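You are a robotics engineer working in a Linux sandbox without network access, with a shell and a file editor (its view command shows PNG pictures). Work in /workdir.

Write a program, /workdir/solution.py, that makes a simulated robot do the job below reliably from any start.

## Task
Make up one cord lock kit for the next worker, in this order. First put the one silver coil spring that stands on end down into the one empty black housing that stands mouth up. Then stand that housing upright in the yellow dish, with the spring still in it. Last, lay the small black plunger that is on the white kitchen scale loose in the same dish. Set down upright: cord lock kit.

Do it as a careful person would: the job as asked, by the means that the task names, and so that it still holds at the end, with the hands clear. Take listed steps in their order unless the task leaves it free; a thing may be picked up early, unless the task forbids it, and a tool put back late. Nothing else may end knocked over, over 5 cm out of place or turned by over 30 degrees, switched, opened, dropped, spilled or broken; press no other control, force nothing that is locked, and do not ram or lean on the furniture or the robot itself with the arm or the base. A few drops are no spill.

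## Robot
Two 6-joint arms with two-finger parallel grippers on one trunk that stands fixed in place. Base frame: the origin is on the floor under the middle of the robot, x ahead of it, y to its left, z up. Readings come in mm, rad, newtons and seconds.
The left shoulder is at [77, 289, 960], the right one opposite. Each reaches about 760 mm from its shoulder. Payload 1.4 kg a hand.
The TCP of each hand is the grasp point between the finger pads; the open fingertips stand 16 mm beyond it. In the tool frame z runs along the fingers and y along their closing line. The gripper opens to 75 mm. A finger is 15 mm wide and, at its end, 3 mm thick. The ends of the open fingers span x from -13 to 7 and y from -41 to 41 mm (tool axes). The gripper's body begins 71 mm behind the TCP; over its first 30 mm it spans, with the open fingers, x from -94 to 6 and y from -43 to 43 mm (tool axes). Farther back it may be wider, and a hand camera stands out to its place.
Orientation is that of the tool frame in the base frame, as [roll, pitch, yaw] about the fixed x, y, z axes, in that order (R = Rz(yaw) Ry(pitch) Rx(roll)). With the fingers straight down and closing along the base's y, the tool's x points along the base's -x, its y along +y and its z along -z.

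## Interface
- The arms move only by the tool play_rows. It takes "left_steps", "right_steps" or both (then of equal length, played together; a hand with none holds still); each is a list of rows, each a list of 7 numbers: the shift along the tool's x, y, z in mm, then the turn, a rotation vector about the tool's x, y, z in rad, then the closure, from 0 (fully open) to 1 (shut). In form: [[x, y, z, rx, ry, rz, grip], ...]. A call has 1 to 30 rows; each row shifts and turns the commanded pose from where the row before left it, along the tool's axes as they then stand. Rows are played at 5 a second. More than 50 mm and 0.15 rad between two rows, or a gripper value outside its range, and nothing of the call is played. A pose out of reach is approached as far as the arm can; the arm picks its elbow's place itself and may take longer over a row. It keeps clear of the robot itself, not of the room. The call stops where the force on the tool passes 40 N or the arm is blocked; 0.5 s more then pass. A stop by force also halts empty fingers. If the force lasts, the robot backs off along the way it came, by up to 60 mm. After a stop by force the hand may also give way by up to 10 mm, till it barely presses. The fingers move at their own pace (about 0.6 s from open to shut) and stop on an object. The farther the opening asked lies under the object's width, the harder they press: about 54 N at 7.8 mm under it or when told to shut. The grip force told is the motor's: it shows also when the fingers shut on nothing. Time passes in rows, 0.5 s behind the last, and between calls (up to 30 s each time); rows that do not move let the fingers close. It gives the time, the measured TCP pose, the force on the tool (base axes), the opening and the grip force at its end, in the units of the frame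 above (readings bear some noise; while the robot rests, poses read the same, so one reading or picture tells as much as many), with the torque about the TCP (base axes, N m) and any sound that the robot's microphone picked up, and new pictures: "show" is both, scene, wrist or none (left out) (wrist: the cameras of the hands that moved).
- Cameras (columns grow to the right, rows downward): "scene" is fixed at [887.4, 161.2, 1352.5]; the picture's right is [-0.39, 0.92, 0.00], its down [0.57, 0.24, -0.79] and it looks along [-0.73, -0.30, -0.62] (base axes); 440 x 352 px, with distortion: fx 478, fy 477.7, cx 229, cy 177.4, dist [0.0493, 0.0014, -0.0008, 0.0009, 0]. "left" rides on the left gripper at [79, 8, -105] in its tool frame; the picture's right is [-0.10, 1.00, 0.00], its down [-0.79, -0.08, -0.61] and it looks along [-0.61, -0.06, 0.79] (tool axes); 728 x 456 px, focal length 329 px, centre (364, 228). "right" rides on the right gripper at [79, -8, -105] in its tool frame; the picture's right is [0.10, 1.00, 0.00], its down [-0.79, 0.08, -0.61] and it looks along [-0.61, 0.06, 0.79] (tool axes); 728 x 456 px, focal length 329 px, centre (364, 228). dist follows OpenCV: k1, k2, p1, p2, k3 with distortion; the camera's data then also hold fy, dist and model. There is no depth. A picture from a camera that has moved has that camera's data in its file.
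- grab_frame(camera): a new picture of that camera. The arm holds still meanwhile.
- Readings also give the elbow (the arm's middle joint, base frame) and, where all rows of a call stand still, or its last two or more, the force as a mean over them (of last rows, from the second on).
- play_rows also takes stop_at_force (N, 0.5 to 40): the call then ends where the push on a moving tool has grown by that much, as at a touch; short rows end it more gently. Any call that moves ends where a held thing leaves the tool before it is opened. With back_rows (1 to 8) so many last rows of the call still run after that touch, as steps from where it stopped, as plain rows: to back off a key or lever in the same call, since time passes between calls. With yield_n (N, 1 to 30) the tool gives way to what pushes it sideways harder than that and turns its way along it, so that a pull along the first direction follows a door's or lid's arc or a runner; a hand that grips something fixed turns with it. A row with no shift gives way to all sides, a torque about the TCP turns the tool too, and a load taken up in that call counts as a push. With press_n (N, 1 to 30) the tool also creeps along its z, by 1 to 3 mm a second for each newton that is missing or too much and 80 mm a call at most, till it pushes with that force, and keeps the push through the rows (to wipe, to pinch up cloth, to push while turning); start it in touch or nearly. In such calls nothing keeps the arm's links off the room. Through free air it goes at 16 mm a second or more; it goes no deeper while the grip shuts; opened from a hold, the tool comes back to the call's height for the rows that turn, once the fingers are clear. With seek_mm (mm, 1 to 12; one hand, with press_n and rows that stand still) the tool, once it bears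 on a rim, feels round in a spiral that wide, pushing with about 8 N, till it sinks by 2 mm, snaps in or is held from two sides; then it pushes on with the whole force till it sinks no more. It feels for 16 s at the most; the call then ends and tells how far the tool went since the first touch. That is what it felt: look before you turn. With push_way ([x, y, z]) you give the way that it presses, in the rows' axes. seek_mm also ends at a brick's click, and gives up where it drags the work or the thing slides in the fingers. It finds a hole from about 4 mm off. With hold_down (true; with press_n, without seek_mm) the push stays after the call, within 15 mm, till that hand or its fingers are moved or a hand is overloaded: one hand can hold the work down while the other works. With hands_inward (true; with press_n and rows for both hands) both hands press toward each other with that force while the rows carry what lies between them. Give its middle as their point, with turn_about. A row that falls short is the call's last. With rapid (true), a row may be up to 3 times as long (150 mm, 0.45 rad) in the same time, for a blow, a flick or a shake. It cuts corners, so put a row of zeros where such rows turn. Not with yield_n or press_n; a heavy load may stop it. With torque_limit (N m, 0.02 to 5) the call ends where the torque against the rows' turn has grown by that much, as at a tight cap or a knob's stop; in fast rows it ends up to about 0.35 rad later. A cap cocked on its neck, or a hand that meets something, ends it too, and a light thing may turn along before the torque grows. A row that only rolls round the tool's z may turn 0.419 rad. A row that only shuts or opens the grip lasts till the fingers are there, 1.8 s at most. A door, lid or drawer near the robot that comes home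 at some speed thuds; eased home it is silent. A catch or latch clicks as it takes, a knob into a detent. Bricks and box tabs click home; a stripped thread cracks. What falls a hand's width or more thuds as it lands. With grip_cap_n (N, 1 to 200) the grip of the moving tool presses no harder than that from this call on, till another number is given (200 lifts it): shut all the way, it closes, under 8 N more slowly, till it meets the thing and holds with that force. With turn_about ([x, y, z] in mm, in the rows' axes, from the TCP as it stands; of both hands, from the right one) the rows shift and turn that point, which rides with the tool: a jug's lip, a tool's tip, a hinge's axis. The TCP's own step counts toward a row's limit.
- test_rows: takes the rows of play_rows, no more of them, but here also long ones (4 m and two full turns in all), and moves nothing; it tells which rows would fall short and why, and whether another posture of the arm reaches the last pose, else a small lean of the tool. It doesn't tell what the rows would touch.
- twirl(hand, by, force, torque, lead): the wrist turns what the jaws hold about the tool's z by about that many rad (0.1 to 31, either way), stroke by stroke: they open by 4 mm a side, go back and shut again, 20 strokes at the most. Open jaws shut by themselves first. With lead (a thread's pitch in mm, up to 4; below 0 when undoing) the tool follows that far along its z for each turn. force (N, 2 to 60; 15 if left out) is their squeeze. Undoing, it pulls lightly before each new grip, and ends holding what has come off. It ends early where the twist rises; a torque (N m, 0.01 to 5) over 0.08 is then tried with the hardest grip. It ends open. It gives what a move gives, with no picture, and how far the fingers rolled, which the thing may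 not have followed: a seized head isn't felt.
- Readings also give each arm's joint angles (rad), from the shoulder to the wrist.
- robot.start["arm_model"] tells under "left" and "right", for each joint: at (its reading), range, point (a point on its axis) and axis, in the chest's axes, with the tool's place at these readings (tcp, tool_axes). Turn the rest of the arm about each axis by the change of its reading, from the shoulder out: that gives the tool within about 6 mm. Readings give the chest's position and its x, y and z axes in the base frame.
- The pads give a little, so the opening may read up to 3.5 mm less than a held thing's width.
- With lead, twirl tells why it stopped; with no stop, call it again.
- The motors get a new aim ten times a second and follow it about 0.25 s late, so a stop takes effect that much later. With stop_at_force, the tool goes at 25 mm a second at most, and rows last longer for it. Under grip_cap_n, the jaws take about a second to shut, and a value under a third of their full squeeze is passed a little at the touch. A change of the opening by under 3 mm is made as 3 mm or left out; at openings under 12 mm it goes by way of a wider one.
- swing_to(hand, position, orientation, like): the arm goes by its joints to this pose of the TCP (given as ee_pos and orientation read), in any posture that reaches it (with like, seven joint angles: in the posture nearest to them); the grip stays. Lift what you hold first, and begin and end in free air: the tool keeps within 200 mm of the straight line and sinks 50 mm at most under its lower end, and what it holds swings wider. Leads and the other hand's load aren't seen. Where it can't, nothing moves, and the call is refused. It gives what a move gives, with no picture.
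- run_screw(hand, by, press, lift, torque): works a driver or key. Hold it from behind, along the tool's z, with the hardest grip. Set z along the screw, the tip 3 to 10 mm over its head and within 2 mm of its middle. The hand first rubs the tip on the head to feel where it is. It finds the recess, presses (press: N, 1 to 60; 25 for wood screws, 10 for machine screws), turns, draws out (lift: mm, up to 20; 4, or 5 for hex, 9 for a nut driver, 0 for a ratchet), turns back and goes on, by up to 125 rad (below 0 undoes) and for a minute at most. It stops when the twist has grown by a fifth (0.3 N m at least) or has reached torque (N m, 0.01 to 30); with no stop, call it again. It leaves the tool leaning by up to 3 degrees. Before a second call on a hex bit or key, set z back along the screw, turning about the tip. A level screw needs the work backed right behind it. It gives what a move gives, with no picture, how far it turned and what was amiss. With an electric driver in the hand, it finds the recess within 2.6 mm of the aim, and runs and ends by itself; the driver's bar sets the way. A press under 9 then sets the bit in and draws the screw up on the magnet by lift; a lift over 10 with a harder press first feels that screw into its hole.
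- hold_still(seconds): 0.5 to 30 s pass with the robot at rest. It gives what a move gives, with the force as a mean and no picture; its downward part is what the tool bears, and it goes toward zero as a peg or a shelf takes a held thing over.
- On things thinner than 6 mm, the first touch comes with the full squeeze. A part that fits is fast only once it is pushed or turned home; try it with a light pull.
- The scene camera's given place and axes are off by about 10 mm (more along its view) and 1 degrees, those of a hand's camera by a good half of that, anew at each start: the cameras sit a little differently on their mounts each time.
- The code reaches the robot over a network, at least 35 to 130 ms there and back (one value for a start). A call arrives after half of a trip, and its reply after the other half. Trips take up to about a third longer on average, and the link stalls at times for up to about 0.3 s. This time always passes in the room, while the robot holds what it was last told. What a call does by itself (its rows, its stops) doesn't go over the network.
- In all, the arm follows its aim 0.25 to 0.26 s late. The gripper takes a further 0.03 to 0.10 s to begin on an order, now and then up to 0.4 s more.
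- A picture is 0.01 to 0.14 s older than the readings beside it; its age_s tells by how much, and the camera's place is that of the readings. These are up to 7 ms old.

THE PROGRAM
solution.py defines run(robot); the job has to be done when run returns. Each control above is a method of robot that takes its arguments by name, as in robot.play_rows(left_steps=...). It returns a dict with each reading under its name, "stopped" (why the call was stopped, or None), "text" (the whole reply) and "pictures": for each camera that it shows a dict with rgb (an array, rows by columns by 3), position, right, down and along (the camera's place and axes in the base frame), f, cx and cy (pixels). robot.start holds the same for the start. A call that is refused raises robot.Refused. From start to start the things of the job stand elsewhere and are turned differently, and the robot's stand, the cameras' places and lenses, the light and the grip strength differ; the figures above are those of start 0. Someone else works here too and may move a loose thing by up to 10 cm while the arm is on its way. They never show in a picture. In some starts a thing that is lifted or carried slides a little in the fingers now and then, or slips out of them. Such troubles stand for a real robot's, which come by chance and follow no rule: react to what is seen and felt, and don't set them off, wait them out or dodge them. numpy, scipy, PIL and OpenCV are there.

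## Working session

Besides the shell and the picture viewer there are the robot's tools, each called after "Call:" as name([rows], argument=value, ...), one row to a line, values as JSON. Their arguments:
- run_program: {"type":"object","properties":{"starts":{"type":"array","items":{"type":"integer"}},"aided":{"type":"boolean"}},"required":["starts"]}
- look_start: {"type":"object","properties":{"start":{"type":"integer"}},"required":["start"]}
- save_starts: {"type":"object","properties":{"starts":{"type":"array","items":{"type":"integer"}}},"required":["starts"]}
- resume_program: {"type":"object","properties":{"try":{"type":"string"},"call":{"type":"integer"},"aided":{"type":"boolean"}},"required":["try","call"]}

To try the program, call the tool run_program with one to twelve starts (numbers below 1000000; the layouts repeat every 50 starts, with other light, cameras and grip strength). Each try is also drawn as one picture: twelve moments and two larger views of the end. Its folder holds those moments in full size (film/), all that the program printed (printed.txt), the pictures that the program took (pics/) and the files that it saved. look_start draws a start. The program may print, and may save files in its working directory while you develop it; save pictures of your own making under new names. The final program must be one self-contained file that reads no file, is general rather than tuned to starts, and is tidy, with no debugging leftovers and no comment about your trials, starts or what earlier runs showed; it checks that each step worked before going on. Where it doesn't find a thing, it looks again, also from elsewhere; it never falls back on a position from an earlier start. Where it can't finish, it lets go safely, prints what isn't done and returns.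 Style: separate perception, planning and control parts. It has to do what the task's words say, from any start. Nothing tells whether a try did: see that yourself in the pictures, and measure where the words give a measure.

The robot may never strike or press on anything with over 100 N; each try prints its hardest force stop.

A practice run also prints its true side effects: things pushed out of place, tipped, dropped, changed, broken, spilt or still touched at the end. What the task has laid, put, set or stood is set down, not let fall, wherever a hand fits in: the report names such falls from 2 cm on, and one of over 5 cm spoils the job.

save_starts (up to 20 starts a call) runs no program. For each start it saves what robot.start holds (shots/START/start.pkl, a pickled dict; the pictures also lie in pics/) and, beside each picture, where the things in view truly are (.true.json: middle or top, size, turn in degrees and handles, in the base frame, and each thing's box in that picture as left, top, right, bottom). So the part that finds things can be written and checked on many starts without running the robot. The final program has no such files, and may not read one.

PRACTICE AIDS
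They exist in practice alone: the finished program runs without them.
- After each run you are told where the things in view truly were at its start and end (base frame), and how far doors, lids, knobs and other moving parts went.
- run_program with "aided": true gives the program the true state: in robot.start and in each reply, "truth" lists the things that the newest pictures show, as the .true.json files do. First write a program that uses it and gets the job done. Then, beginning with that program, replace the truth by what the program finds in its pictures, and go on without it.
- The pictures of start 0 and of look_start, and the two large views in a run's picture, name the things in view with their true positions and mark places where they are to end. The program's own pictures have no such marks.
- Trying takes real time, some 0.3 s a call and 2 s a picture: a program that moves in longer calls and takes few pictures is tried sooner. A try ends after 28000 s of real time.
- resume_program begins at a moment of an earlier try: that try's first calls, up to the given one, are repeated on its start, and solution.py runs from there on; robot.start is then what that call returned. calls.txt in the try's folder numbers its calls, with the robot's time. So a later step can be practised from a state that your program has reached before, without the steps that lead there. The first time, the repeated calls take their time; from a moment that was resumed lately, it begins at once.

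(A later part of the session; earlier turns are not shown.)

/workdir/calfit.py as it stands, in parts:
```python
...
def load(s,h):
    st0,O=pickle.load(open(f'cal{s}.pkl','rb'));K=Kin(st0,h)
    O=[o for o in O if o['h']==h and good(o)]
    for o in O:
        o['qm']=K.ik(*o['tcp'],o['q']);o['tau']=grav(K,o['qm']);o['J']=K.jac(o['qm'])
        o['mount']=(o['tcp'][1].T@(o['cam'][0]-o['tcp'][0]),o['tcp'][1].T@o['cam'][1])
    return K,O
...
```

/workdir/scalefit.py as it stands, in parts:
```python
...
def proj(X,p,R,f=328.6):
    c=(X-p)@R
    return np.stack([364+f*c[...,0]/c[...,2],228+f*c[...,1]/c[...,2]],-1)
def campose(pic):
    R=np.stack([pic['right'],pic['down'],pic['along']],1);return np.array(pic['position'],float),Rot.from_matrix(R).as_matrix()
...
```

View /workdir/m.png

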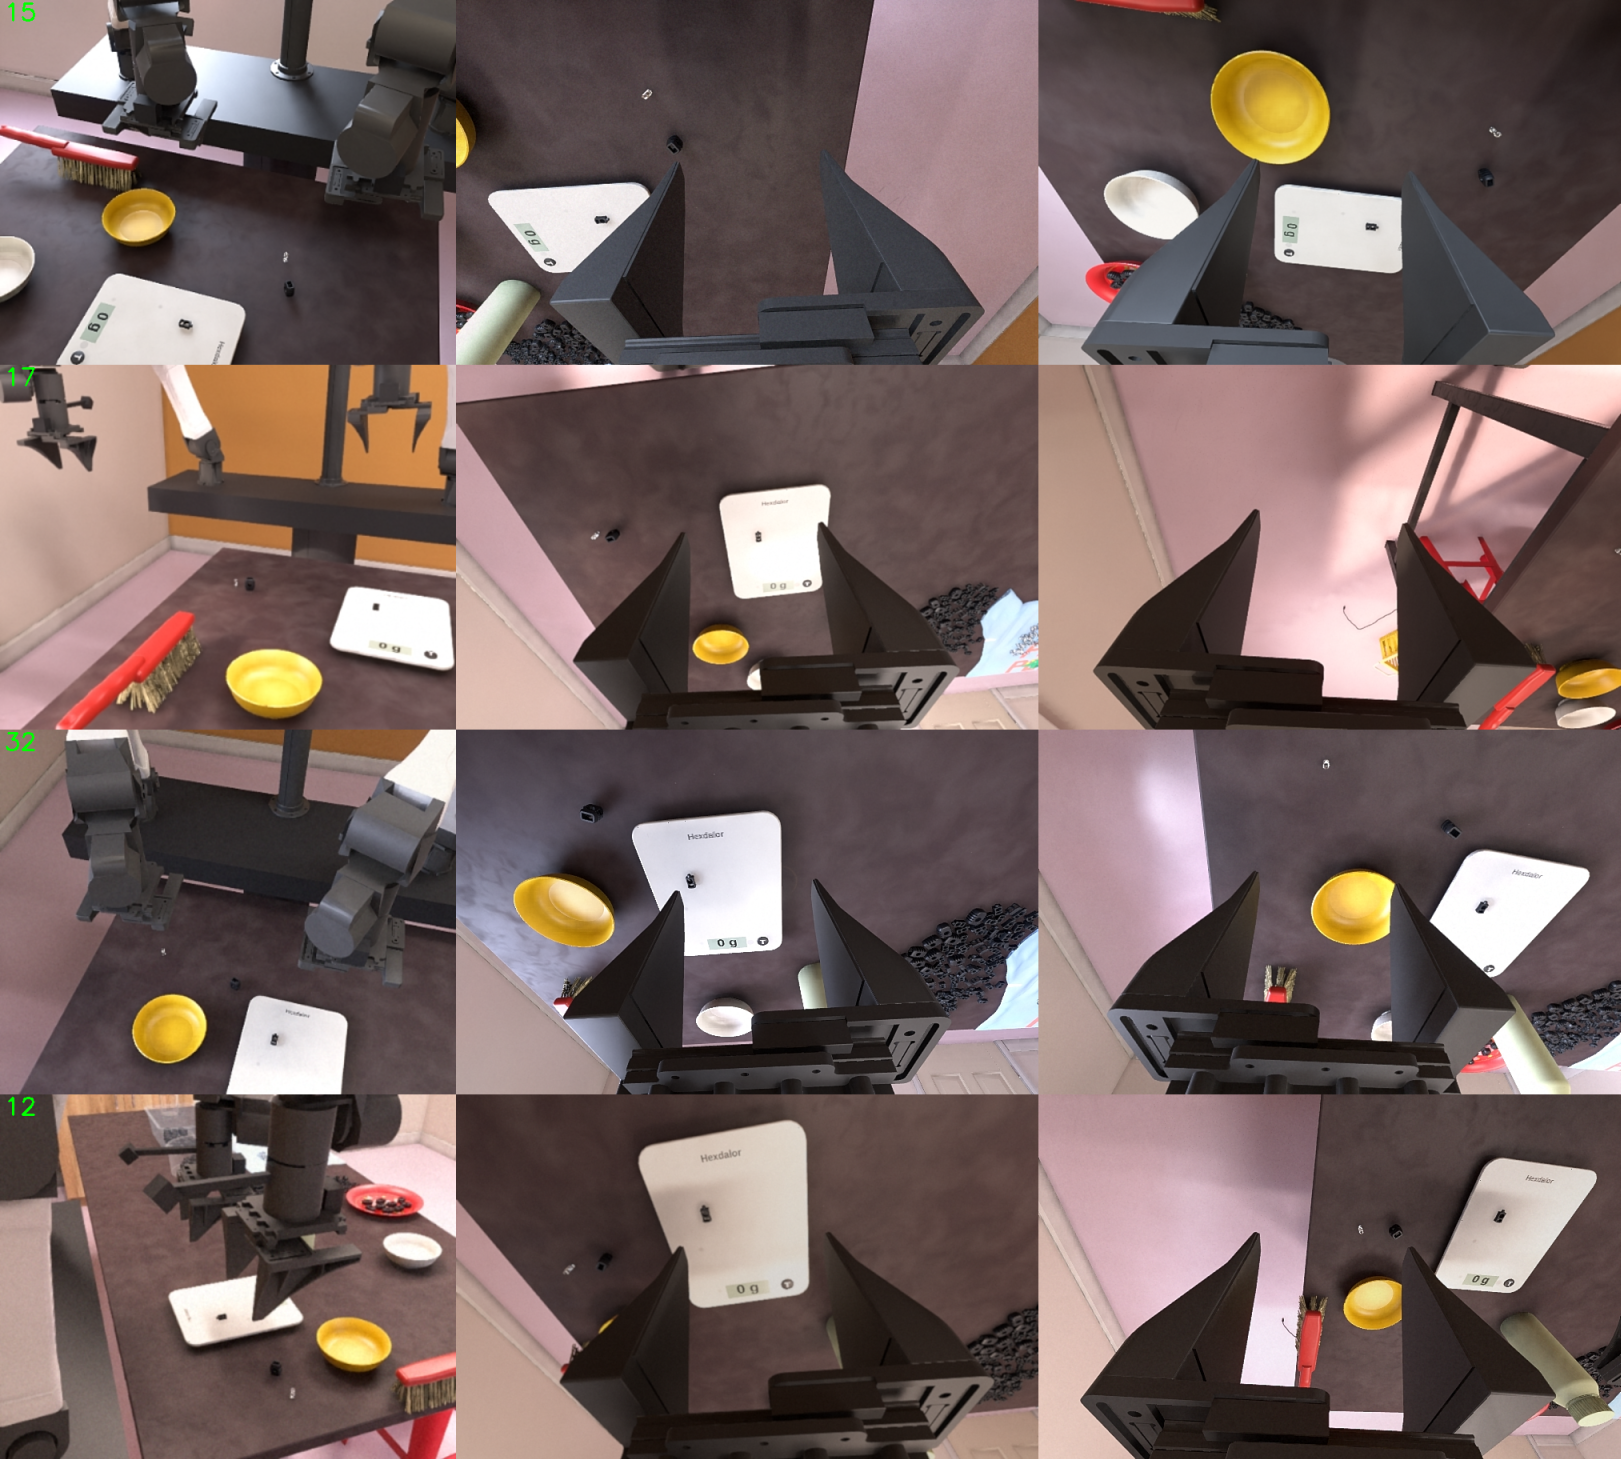

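```bash
cd /workdir; mkdir -p src; cat > src/a_geom.py <<'E'
import cv2
import numpy as np
from scipy.ndimage import map_coordinates
from scipy.spatial.transform import Rotation

UP = np.array([0.0, 0.0, 1.0])
HANDS = ("right", "left")


def unit(v):
    return v / np.linalg.norm(v, axis=-1, keepdims=True)


def turn(rotvec):
    return cv2.Rodrigues(np.asarray(rotvec, float))[0]


def rotvec(R):
    return Rotation.from_matrix(R).as_rotvec()


def wrap(angle, period=2 * np.pi):
    return (angle + period / 2) % period - period / 2


def heading(yaw):
    return np.array([np.cos(yaw), np.sin(yaw), 0.0])


def tool_axes(yaw, pitch=0.0):
    """Fingers down, leaning forward by pitch toward the heading yaw; they close level."""
    return turn(yaw * UP) @ turn([0, -pitch, 0]) @ np.diag([-1.0, 1.0, -1.0])


class Kinematics:
    """The six moving joints of one arm."""

    JOINTS = [0, 1, 3, 4, 5, 6]
    LINK_KG = (0.0, 1.4, 1.0, 0.45, 0.4, 0.7)

    def __init__(self, start, hand):
        model = start["arm_model"][hand]
        self.at, self.range, self.point, axis = (
            np.array(model[key], float)[self.JOINTS] for key in ("at", "range", "point", "axis"))
        self.axis = unit(axis)
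        self.tcp = np.array(model["tcp"], float)
        self.axes = Rotation.from_matrix(np.array(model["tool_axes"]).T).as_matrix()
        self.chest = np.array(start["chest position"], float)
        self.shoulder = self.chest + self.point[0]

    def chain(self, q):
        """The tool's pose, and each joint's axis and place."""
        R, t, axes, points = np.eye(3), self.chest, [], []
        for axis, point, change in zip(self.axis, self.point, q - self.at):
            axes.append(R @ axis)
            points.append(R @ point + t)
            R = R @ turn(axis * change)
            t = points[-1] - R @ point
        return R @ self.tcp + t, R @ self.axes, np.array(axes), np.array(points)

    def forward(self, q):
        return self.chain(q)[:2]

    def jacobian(self, q):
        p, _, axes, points = self.chain(q)
        return np.vstack([np.cross(axes, p - points).T, axes.T])

    def gravity(self, q):
        """Rough torque of the arm's own weight at each joint, in N m."""
        p, _, axes, points = self.chain(q)
        middles = (points + np.vstack([points[1:], p])) / 2
        weights = -9.81e-3 * np.array(self.LINK_KG)[:, None] * UP
        return np.array([axes[j] @ np.cross(middles[j:] - points[j], weights[j:]).sum(0)
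                         for j in range(6)])

    def inverse(self, p, R, q, margin=0.0, bend=0.0):
        """Joints nearest to the pose within the limits, and by how many mm they miss it."""
        low, high = self.range[:, 0] + margin, self.range[:, 1] - margin
        low[2] = STRAIGHT_ELBOW + bend
        weight = np.array([1, 1, 1, 150, 150, 150.0])
        q = np.clip(q, low, high)
        for _ in range(60):
            here, axes = self.forward(q)
            miss = np.r_[p - here, rotvec(R @ axes.T)] * weight
            J = self.jacobian(q) * weight[:, None]
            push = J.T @ miss
            J[:, ((q <= low) & (push < 0)) | ((q >= high) & (push > 0))] = 0
            step = np.linalg.solve(J.T @ J + 4 * np.eye(6), J.T @ miss)
            if np.abs(step).max() < 1e-6:
                break
            q = np.clip(q + step * min(1, 0.3 / np.abs(step).max()), low, high)
        return q, np.linalg.norm(miss)

    def bearing(self, p):
        """The heading from the shoulder to a point."""
        return np.arctan2(p[1] - self.shoulder[1], p[0] - self.shoulder[0])

    def distance(self, p):
        return np.hypot(p[0] - self.shoulder[0], p[1] - self.shoulder[1])

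    def posture(self, p, R, margin=0.1, bend=0.45):
        """Joints for the pose with room to spare, or None."""
        first = self.at[0] + self.axis[0, 2] * wrap(self.bearing(p) - self.bearing(self.chest + self.point[2]))
        q, miss = self.inverse(p, R, np.array([first, 0.6, 1.4, 0.8, 1.57, 0.0]), margin, bend)
        return q if miss < 0.2 else None


STRAIGHT_ELBOW = 0.24
E
cat src/a_geom.py > solution.py; cat >> solution.py <<'E'
import pickle
LOG=[]
def pose(r,h): return np.array(r[h+'_ee_pos'],float), Rotation.from_euler('xyz',r[h+'_orientation']).as_matrix()
class A:
    def __init__(s,robot,h):
        s.robot=robot;s.h=h;s.p,s.R=pose(robot.start,h);s.g=0;s.r=robot.start;s.K=Kinematics(robot.start,h);s.q=s.K.at.copy()
    def go(s,p,R,w=None,show='none',tag='',hold=1):
        if w is not None: s.g=1-w/75
        p=np.array(p,float);rv=rotvec(s.R.T@R);p0,R0=s.p,s.R
        n=int(max(1,np.ceil(np.linalg.norm(p-s.p)/35),np.ceil(np.linalg.norm(rv)/0.12)))
        rows=[]
        for i in range(n):
            s.q,_=s.K.inverse(p0+(p-p0)*(i+1)/n,R0@turn(rv*(i+1)/n),s.q,0.05,0.15)
            pp,RR=s.K.forward(s.q)
            rows.append([float(x) for x in list(s.R.T@(pp-s.p))+list(rotvec(s.R.T@RR))+[s.g]]);s.p,s.R=pp,RR
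        rows+=[[0,0,0,0,0,0,s.g]]*hold
        r=s.robot.play_rows(**{s.h+'_steps':rows},show=show);s.r=r
        mp,mR=pose(r,s.h)
        if np.linalg.norm(mp-s.p)>14 or r['stopped'] or 'reach' in r['text']:
            print(s.h,tag,s.p.round(),(mp-s.p).round(1),r['stopped'],[l for l in r['text'].split('\n') if 'reach' in l]); s.p,s.R=mp,mR
        LOG.append((tag,dict(p=s.p,R=s.R,g=s.g,h=s.h),r))
    def pitch(s,p,yaw,lo=0):
        for d in range(lo,56,4):
            if s.K.posture(p,tool_axes(yaw,np.radians(d))) is not None: return tool_axes(yaw,np.radians(d))
def run(robot):
    T={t['name']:t for t in robot.start['truth']}
    LOG.append(('start',None,robot.start))
    sc=np.array(T['kitchen scale']['centre'])+[0,0,9]
    arms={h:A(robot,h) for h in HANDS}
    def park(a): a.go(a.K.shoulder*[1,1,0]+[220,np.sign(a.K.shoulder[1])*90,1005],tool_axes(np.sign(a.K.shoulder[1])*.3))
    park(arms['left']);park(arms['right'])
    for h,a in arms.items():
        b=a.K.bearing(sc)
        for i,(dy,pt,ro,d,w) in enumerate([(0,15,0,190,50),(-45,0,0,150,50),(-45,20,10,110,50),(0,5,-12,100,30),(45,0,0,150,50),(40,20,0,110,60),(0,30,12,150,10)]):
            for pp in range(pt,50,5):
                R=tool_axes(b+np.radians(dy),np.radians(pp))@turn([np.radians(ro),0,0])
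                p=sc-R@(unit(np.array([-74,0,121.]))*d+[0,0,16])
                if p[2]>815 and a.K.posture(p,R) is not None:
                    a.go(p,R,w,'wrist','scale');break
        for name,tag,z0 in (('cord lock plunger','plunger',768),('cord lock housing with spring','housing',770),('coil spring','spring',765),('yellow dish','dish',790)):
            t=T[name];c=np.array(t.get('centre',t.get('top')));b=a.K.bearing(c)
            if tag!='dish' and a.K.distance(c)>590: continue
            views=[(0,0,130,-30),(.6,0,70,0),(0,0,45,0),(-.7,0,45,0),(0,44,45,0)] if tag!='dish' else [(0,0,110,-60),(0,0,50,-15)]
            for dy,pt,dz,back in views:
                p=np.r_[c[:2],z0+dz]+heading(b)*back;R=a.pitch(p,b+dy,pt)
                if R is None: continue
                a.go(p,R,24,'wrist',tag)
            a.go(a.p+[0,0,60]-heading(b)*30,a.R)
        park(a)
    pickle.dump(LOG,open('log.pkl','wb'))
E
```

```text
(no output)
```

Call:
run_program(starts=[4,15,17,12,2,9], aided=true)

```text
start 4: the program ran to its end; ended at 123 s after 59 calls; force stops 0; side effects: none; picture: runs/005_start4/film.png
truly, at the start (base frame, mm): coil spring middle [298.0, -83.0, 758.0], turned 163.0 degrees; housing pocket top [370.0, -25.0, 752.0], turned -58.0 degrees; cord lock housing with spring middle [370.0, -25.0, 762.0], turned -58.0 degrees; yellow dish top [606.0, 93.0, 757.0], turned -145.0 degrees; cord lock plunger middle [366.0, 175.0, 771.0], turned 90.0 degrees; kitchen scale middle [400.0, 205.0, 759.0], turned 90.0 degrees; kitchen scale tare button middle [486.0, 260.0, 769.0], slid to -0.0 (shut 0.0, open 2.0); bottle cap middle [600.0, 355.0, 940.0], turned 90.0 degrees; green drinking bottle middle [600.0, 355.0, 849.0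], turned 90.0 degrees; yellow parts dish middle [606.0, 93.0, 769.0], turned -145.0 degrees; hand brush middle [700.0, -85.0, 789.0], turned 180.0 degrees
truly, at the end (base frame, mm): coil spring middle [298.0, -83.0, 758.0], turned 163.0 degrees; housing pocket top [370.0, -25.0, 752.0], turned -58.0 degrees; cord lock housing with spring middle [370.0, -25.0, 762.0], turned -58.0 degrees; yellow dish top [606.0, 93.0, 757.0], turned -145.0 degrees; cord lock plunger middle [366.0, 175.0, 771.0], turned 90.0 degrees; kitchen scale middle [400.0, 205.0, 759.0], turned 90.0 degrees; bottle cap middle [600.0, 355.0, 940.0], turned 90.0 degrees; kitchen scale tare button middle [486.0, 260.0, 769.0], slid to -0.0 (shut 0.0, open 2.0); green drinking bottle middle [600.0, 355.0, 849.0], turned 90.0 degrees; cord lock housing middle [640.0, 490.0, 756.0], turned 119.0 degrees
truly, parts that move: kitchen scale tare button slides from 0 (shut) to 2 (open) mm: -0 at the start, -0 to -0 on the way, -0 at the end

start 15: the program ran to its end; ended at 123 s after 59 calls; force stops 0; side effects: none; picture: runs/005_start15/film.png
truly, at the start (base frame, mm): coil spring middle [355.0, 83.0, 758.0], turned -72.0 degrees; housing pocket top [415.0, 101.0, 752.0], turned -150.0 degrees; cord lock housing with spring middle [415.0, 101.0, 762.0], turned -150.0 degrees; yellow dish top [358.0, -168.0, 757.0], turned 96.0 degrees; cord lock plunger middle [520.0, -24.0, 771.0], turned 0.0 degrees; yellow parts dish middle [358.0, -168.0, 769.0], turned 96.0 degrees; hand brush middle [260.0, -358.0, 789.0], turned 90.0 degrees; kitchen scale middle [550.0, -58.0, 759.0], turned 0.0 degrees; kitchen scale tare button middle [605.0, -144.0, 769.0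], slid to -0.0 (shut 0.0, open 2.0); white parts dish middle [520.0, -330.0, 769.0], turned 0.0 degrees; green drinking bottle middle [700.0, -258.0, 849.0], turned 0.0 degrees
truly, at the end (base frame, mm): coil spring middle [355.0, 83.0, 758.0], turned -72.0 degrees; housing pocket top [415.0, 101.0, 752.0], turned -150.0 degrees; cord lock housing with spring middle [415.0, 101.0, 762.0], turned -150.0 degrees; yellow dish top [358.0, -168.0, 757.0], turned 96.0 degrees; cord lock plunger middle [521.0, -25.0, 771.0], turned 2.0 degrees; hand brush middle [260.0, -358.0, 789.0], turned 90.0 degrees; yellow parts dish middle [358.0, -168.0, 769.0], turned 96.0 degrees; white parts dish middle [520.0, -330.0, 769.0], turned 0.0 degrees; bottle cap middle [700.0, -258.0, 940.0], turned 0.0 degrees
truly, parts that move: kitchen scale tare button slides from 0 (shut) to 2 (open) mm: -0 at the start, -0 to -0 on the way, -0 at the end

start 17: the program ran to its end; ended at 106 s after 50 calls; force stops 0; side effects: none; picture: runs/005_start17/film.png
truly, at the start (base frame, mm): coil spring middle [429.0, -93.0, 758.0], turned -10.0 degrees; housing pocket top [431.0, -64.0, 752.0], turned 102.0 degrees; cord lock housing with spring middle [431.0, -64.0, 762.0], turned 102.0 degrees; yellow dish top [727.0, 67.0, 757.0], turned 101.0 degrees; cord lock plunger middle [458.0, 170.0, 771.0], turned 90.0 degrees; kitchen scale middle [492.0, 200.0, 759.0], turned 90.0 degrees; kitchen scale tare button middle [578.0, 255.0, 769.0], slid to -0.0 (shut 0.0, open 2.0)
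truly, at the end (base frame, mm): coil spring middle [429.0, -93.0, 758.0], turned -10.0 degrees; housing pocket top [431.0, -64.0, 752.0], turned 102.0 degrees; cord lock housing with spring middle [431.0, -64.0, 762.0], turned 102.0 degrees; yellow dish top [727.0, 67.0, 757.0], turned 101.0 degrees; cord lock plunger middle [458.0, 170.0, 771.0], turned 90.0 degrees; kitchen scale middle [492.0, 200.0, 759.0], turned 90.0 degrees; kitchen scale tare button middle [578.0, 255.0, 769.0], slid to -0.0 (shut 0.0, open 2.0)
truly, parts that move: kitchen scale tare button slides from 0 (shut) to 2 (open) mm: -0 at the start, -0 to -0 on the way, -0 at the end

start 12: the program ran to its end; ended at 112 s after 54 calls; force stops 0; side effects: none; picture: runs/005_start12/film.png
truly, at the start (base frame, mm): coil spring middle [417.0, -170.0, 758.0], turned 151.0 degrees; housing pocket top [412.0, -116.0, 752.0], turned -42.0 degrees; cord lock housing with spring middle [412.0, -116.0, 762.0], turned -42.0 degrees; yellow dish top [549.0, -117.0, 757.0], turned -77.0 degrees; cord lock plunger middle [366.0, 30.0, 771.0], turned 90.0 degrees; kitchen scale middle [400.0, 60.0, 759.0], turned 90.0 degrees; kitchen scale tare button middle [486.0, 115.0, 769.0], slid to -0.0 (shut 0.0, open 2.0); bottle cap middle [600.0, 210.0, 940.0], turned 90.0 degrees; green drinking bottle middle [600.0, 210.0, 849.0], turned 90.0 degrees; yellow parts dish middle [549.0, -117.0, 769.0], turned -77.0 degrees; hand brush middle [700.0, -230.0, 789.0], turned 180.0 degrees
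truly, at the end (base frame, mm): coil spring middle [417.0, -170.0, 758.0], turned 151.0 degrees; housing pocket top [412.0, -116.0, 752.0], turned -42.0 degrees; cord lock housing with spring middle [412.0, -116.0, 762.0], turned -42.0 degrees; yellow dish top [549.0, -117.0, 757.0], turned -77.0 degrees; cord lock plunger middle [366.0, 30.0, 771.0], turned 90.0 degrees; bottle cap middle [600.0, 210.0, 940.0], turned 90.0 degrees; green drinking bottle middle [600.0, 210.0, 849.0], turned 90.0 degrees; kitchen scale tare button middle [486.0, 115.0, 769.0], slid to -0.0 (shut 0.0, open 2.0); kitchen scale middle [400.0, 60.0, 759.0], turned 90.0 degrees; cord lock housing middle [615.0, 527.0, 756.0], turned 79.0 degrees; yellow parts dish middle [549.0, -117.0, 769.0], turned -77.0 degrees
truly, parts that move: kitchen scale tare button slides from 0 (shut) to 2 (open) mm: -0 at the start, -0 to -0 on the way, -0 at the end

start 2: the program ran to its end; ended at 97 s after 48 calls; force stops 0; side effects: none; picture: runs/005_start2/film.png
truly, at the start (base frame, mm): coil spring middle [371.0, -29.0, 758.0], turned 141.0 degrees; housing pocket top [456.0, 94.0, 752.0], turned -141.0 degrees; cord lock housing with spring middle [456.0, 94.0, 762.0], turned -141.0 degrees; yellow dish top [660.0, 175.0, 757.0], turned 138.0 degrees; cord lock plunger middle [416.0, 237.0, 771.0], turned 90.0 degrees; kitchen scale middle [450.0, 267.0, 759.0], turned 90.0 degrees; kitchen scale tare button middle [536.0, 322.0, 769.0], slid to -0.0 (shut 0.0, open 2.0); bottle cap middle [650.0, 417.0, 940.0], turned 90.0 degrees; yellow parts dish middle [660.0, 175.0, 769.0], turned 138.0 degrees; green drinking bottle middle [650.0, 417.0, 849.0],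 turned 90.0 degrees
truly, at the end (base frame, mm): housing pocket top [456.0, 94.0, 752.0], turned -141.0 degrees; cord lock housing with spring middle [456.0, 94.0, 762.0], turned -141.0 degrees; yellow dish top [660.0, 175.0, 757.0], turned 138.0 degrees; cord lock plunger middle [416.0, 237.0, 771.0], turned 90.0 degrees; kitchen scale middle [450.0, 267.0, 759.0], turned 90.0 degrees; bottle cap middle [650.0, 417.0, 940.0], turned 90.0 degrees; green drinking bottle middle [650.0, 417.0, 849.0], turned 90.0 degrees
truly, parts that move: kitchen scale tare button slides from 0 (shut) to 2 (open) mm: -0 at the start, -0 to -0 on the way, -0 at the end; cord lock button slides from 0 (shut) to 4 (open) mm: -0 at the start, -0 to -0 on the way, -0 at the end

start 9: the program ran to its end; ended at 99 s after 48 calls; force stops 0; side effects: none; picture: runs/005_start9/film.png
truly, at the start (base frame, mm): coil spring middle [385.0, -95.0, 758.0], turned -89.0 degrees; housing pocket top [455.0, -111.0, 752.0], turned 145.0 degrees; cord lock housing with spring middle [455.0, -111.0, 762.0], turned 145.0 degrees; yellow dish top [725.0, -35.0, 757.0], turned 9.0 degrees; cord lock plunger middle [537.0, 120.0, 771.0], turned 90.0 degrees; kitchen scale middle [571.0, 150.0, 759.0], turned 90.0 degrees
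truly, at the end (base frame, mm): coil spring middle [385.0, -95.0, 758.0], turned -89.0 degrees; housing pocket top [455.0, -111.0, 752.0], turned 145.0 degrees; cord lock housing with spring middle [455.0, -111.0, 762.0], turned 145.0 degrees; yellow dish top [725.0, -35.0, 757.0], turned 9.0 degrees; cord lock plunger middle [537.0, 120.0, 771.0], turned 90.0 degrees; kitchen scale middle [571.0, 150.0, 759.0], turned 90.0 degrees
truly, parts that move: kitchen scale tare button slides from 0 (shut) to 2 (open) mm: -0 at the start, -0 to -0 on the way, -0 at the end
```

```bash
cd /workdir; cat runs/005_start*/printed.txt; cat > crops.py <<'E'
import pickle,numpy as np,cv2,sys
from scalefit import proj,campose
def crop(img,u,w=36,k=3,gam=.6):
    a=cv2.getRectSubPix(img,(2*w,2*w),(float(u[0]),float(u[1])))
    return cv2.resize((255*(a[:,:,::-1]/255.)**gam).astype(np.uint8),None,fx=k,fy=k,interpolation=cv2.INTER_CUBIC)
if __name__=='__main__':
  rows=[]
  for s in (4,15,17,12,2,9):
    L=pickle.load(open(f'runs/005_start{s}/log.pkl','rb'));T={t['name']:t for t in L[0][2]['truth']}
    row=[]
    for tag,name,sel in(('housing','cord lock housing with spring',(2,3,4,-3)),('spring','coil spring',(2,4,-3))):
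        E=[e for e in L[1:] if e[0]==tag]
        for i in sel:
            _,st,r=E[i];pic=r['pictures'][st['h']]
            row.append(crop(pic['rgb'],proj(np.array(T[name]['centre']),*campose(pic))))
    rows.append(np.hstack(row))
  cv2.imwrite('m.png',np.vstack(rows))
E
python3 crops.py
```

```text
(no output)
```

View /workdir/m.png

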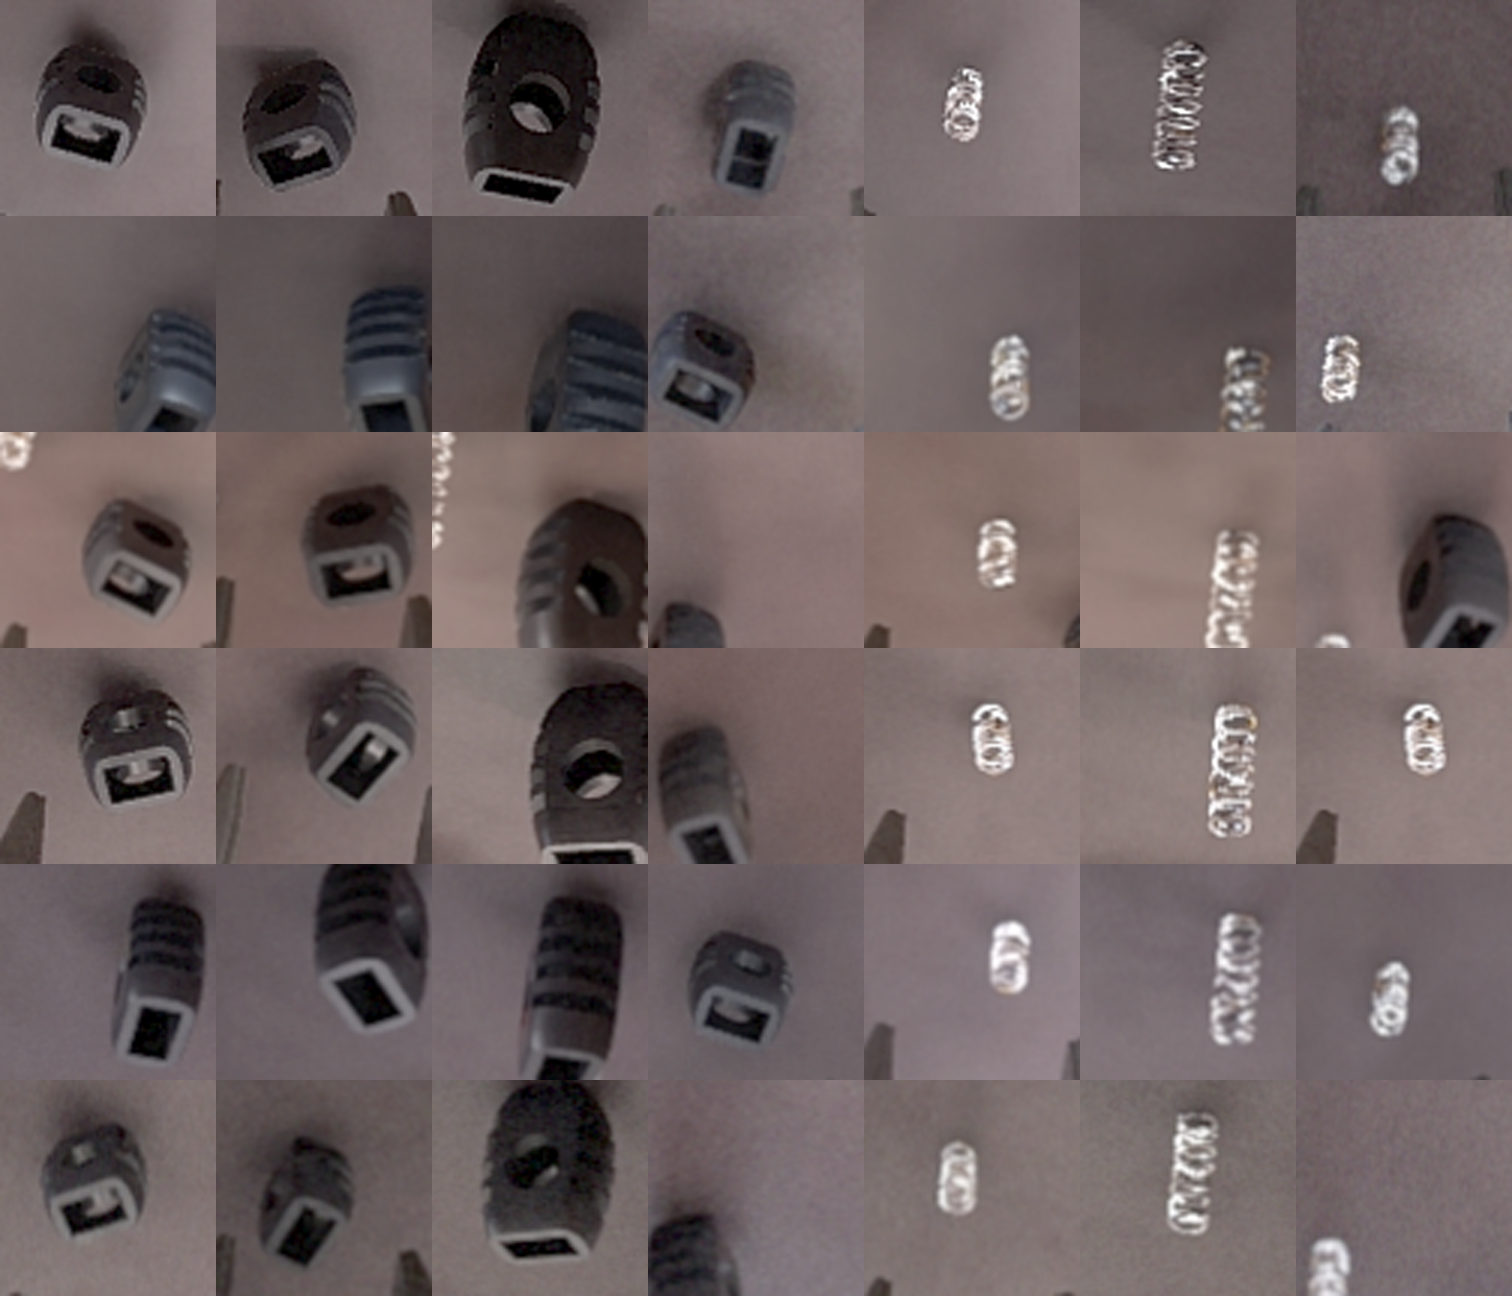

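```bash
cd /workdir; python3 -c "
from crops import *
rows=[]
L=pickle.load(open('runs/005_start12/log.pkl','rb'))
E=[e for e in L[1:] if e[0]=='scale']
ims=[e[2]['pictures'][e[1]['h']]['rgb'] for e in E]
print([(e[1]['h'],e[2][e[1]['h']+'_width']) for e in E])
a=np.hstack([ims[1][:,:,::-1],ims[3][:,:,::-1]])
z=ims[1][165:235,275:457,::-1];z=cv2.resize((255*(z/255.)**.6).astype(np.uint8),None,fx=8,fy=8,interpolation=cv2.INTER_CUBIC)
cv2.imwrite('m.png',np.vstack([a,z]))
"
```

```text
[('right', 49.9), ('right', 49.9), ('right', 49.9), ('right', 29.9), ('right', 49.9), ('right', 60.1), ('right', 10.6), ('left', 49.9), ('left', 49.9), ('left', 49.9), ('left', 29.9), ('left', 49.9), ('left', 60.1), ('left', 9.9)]
```

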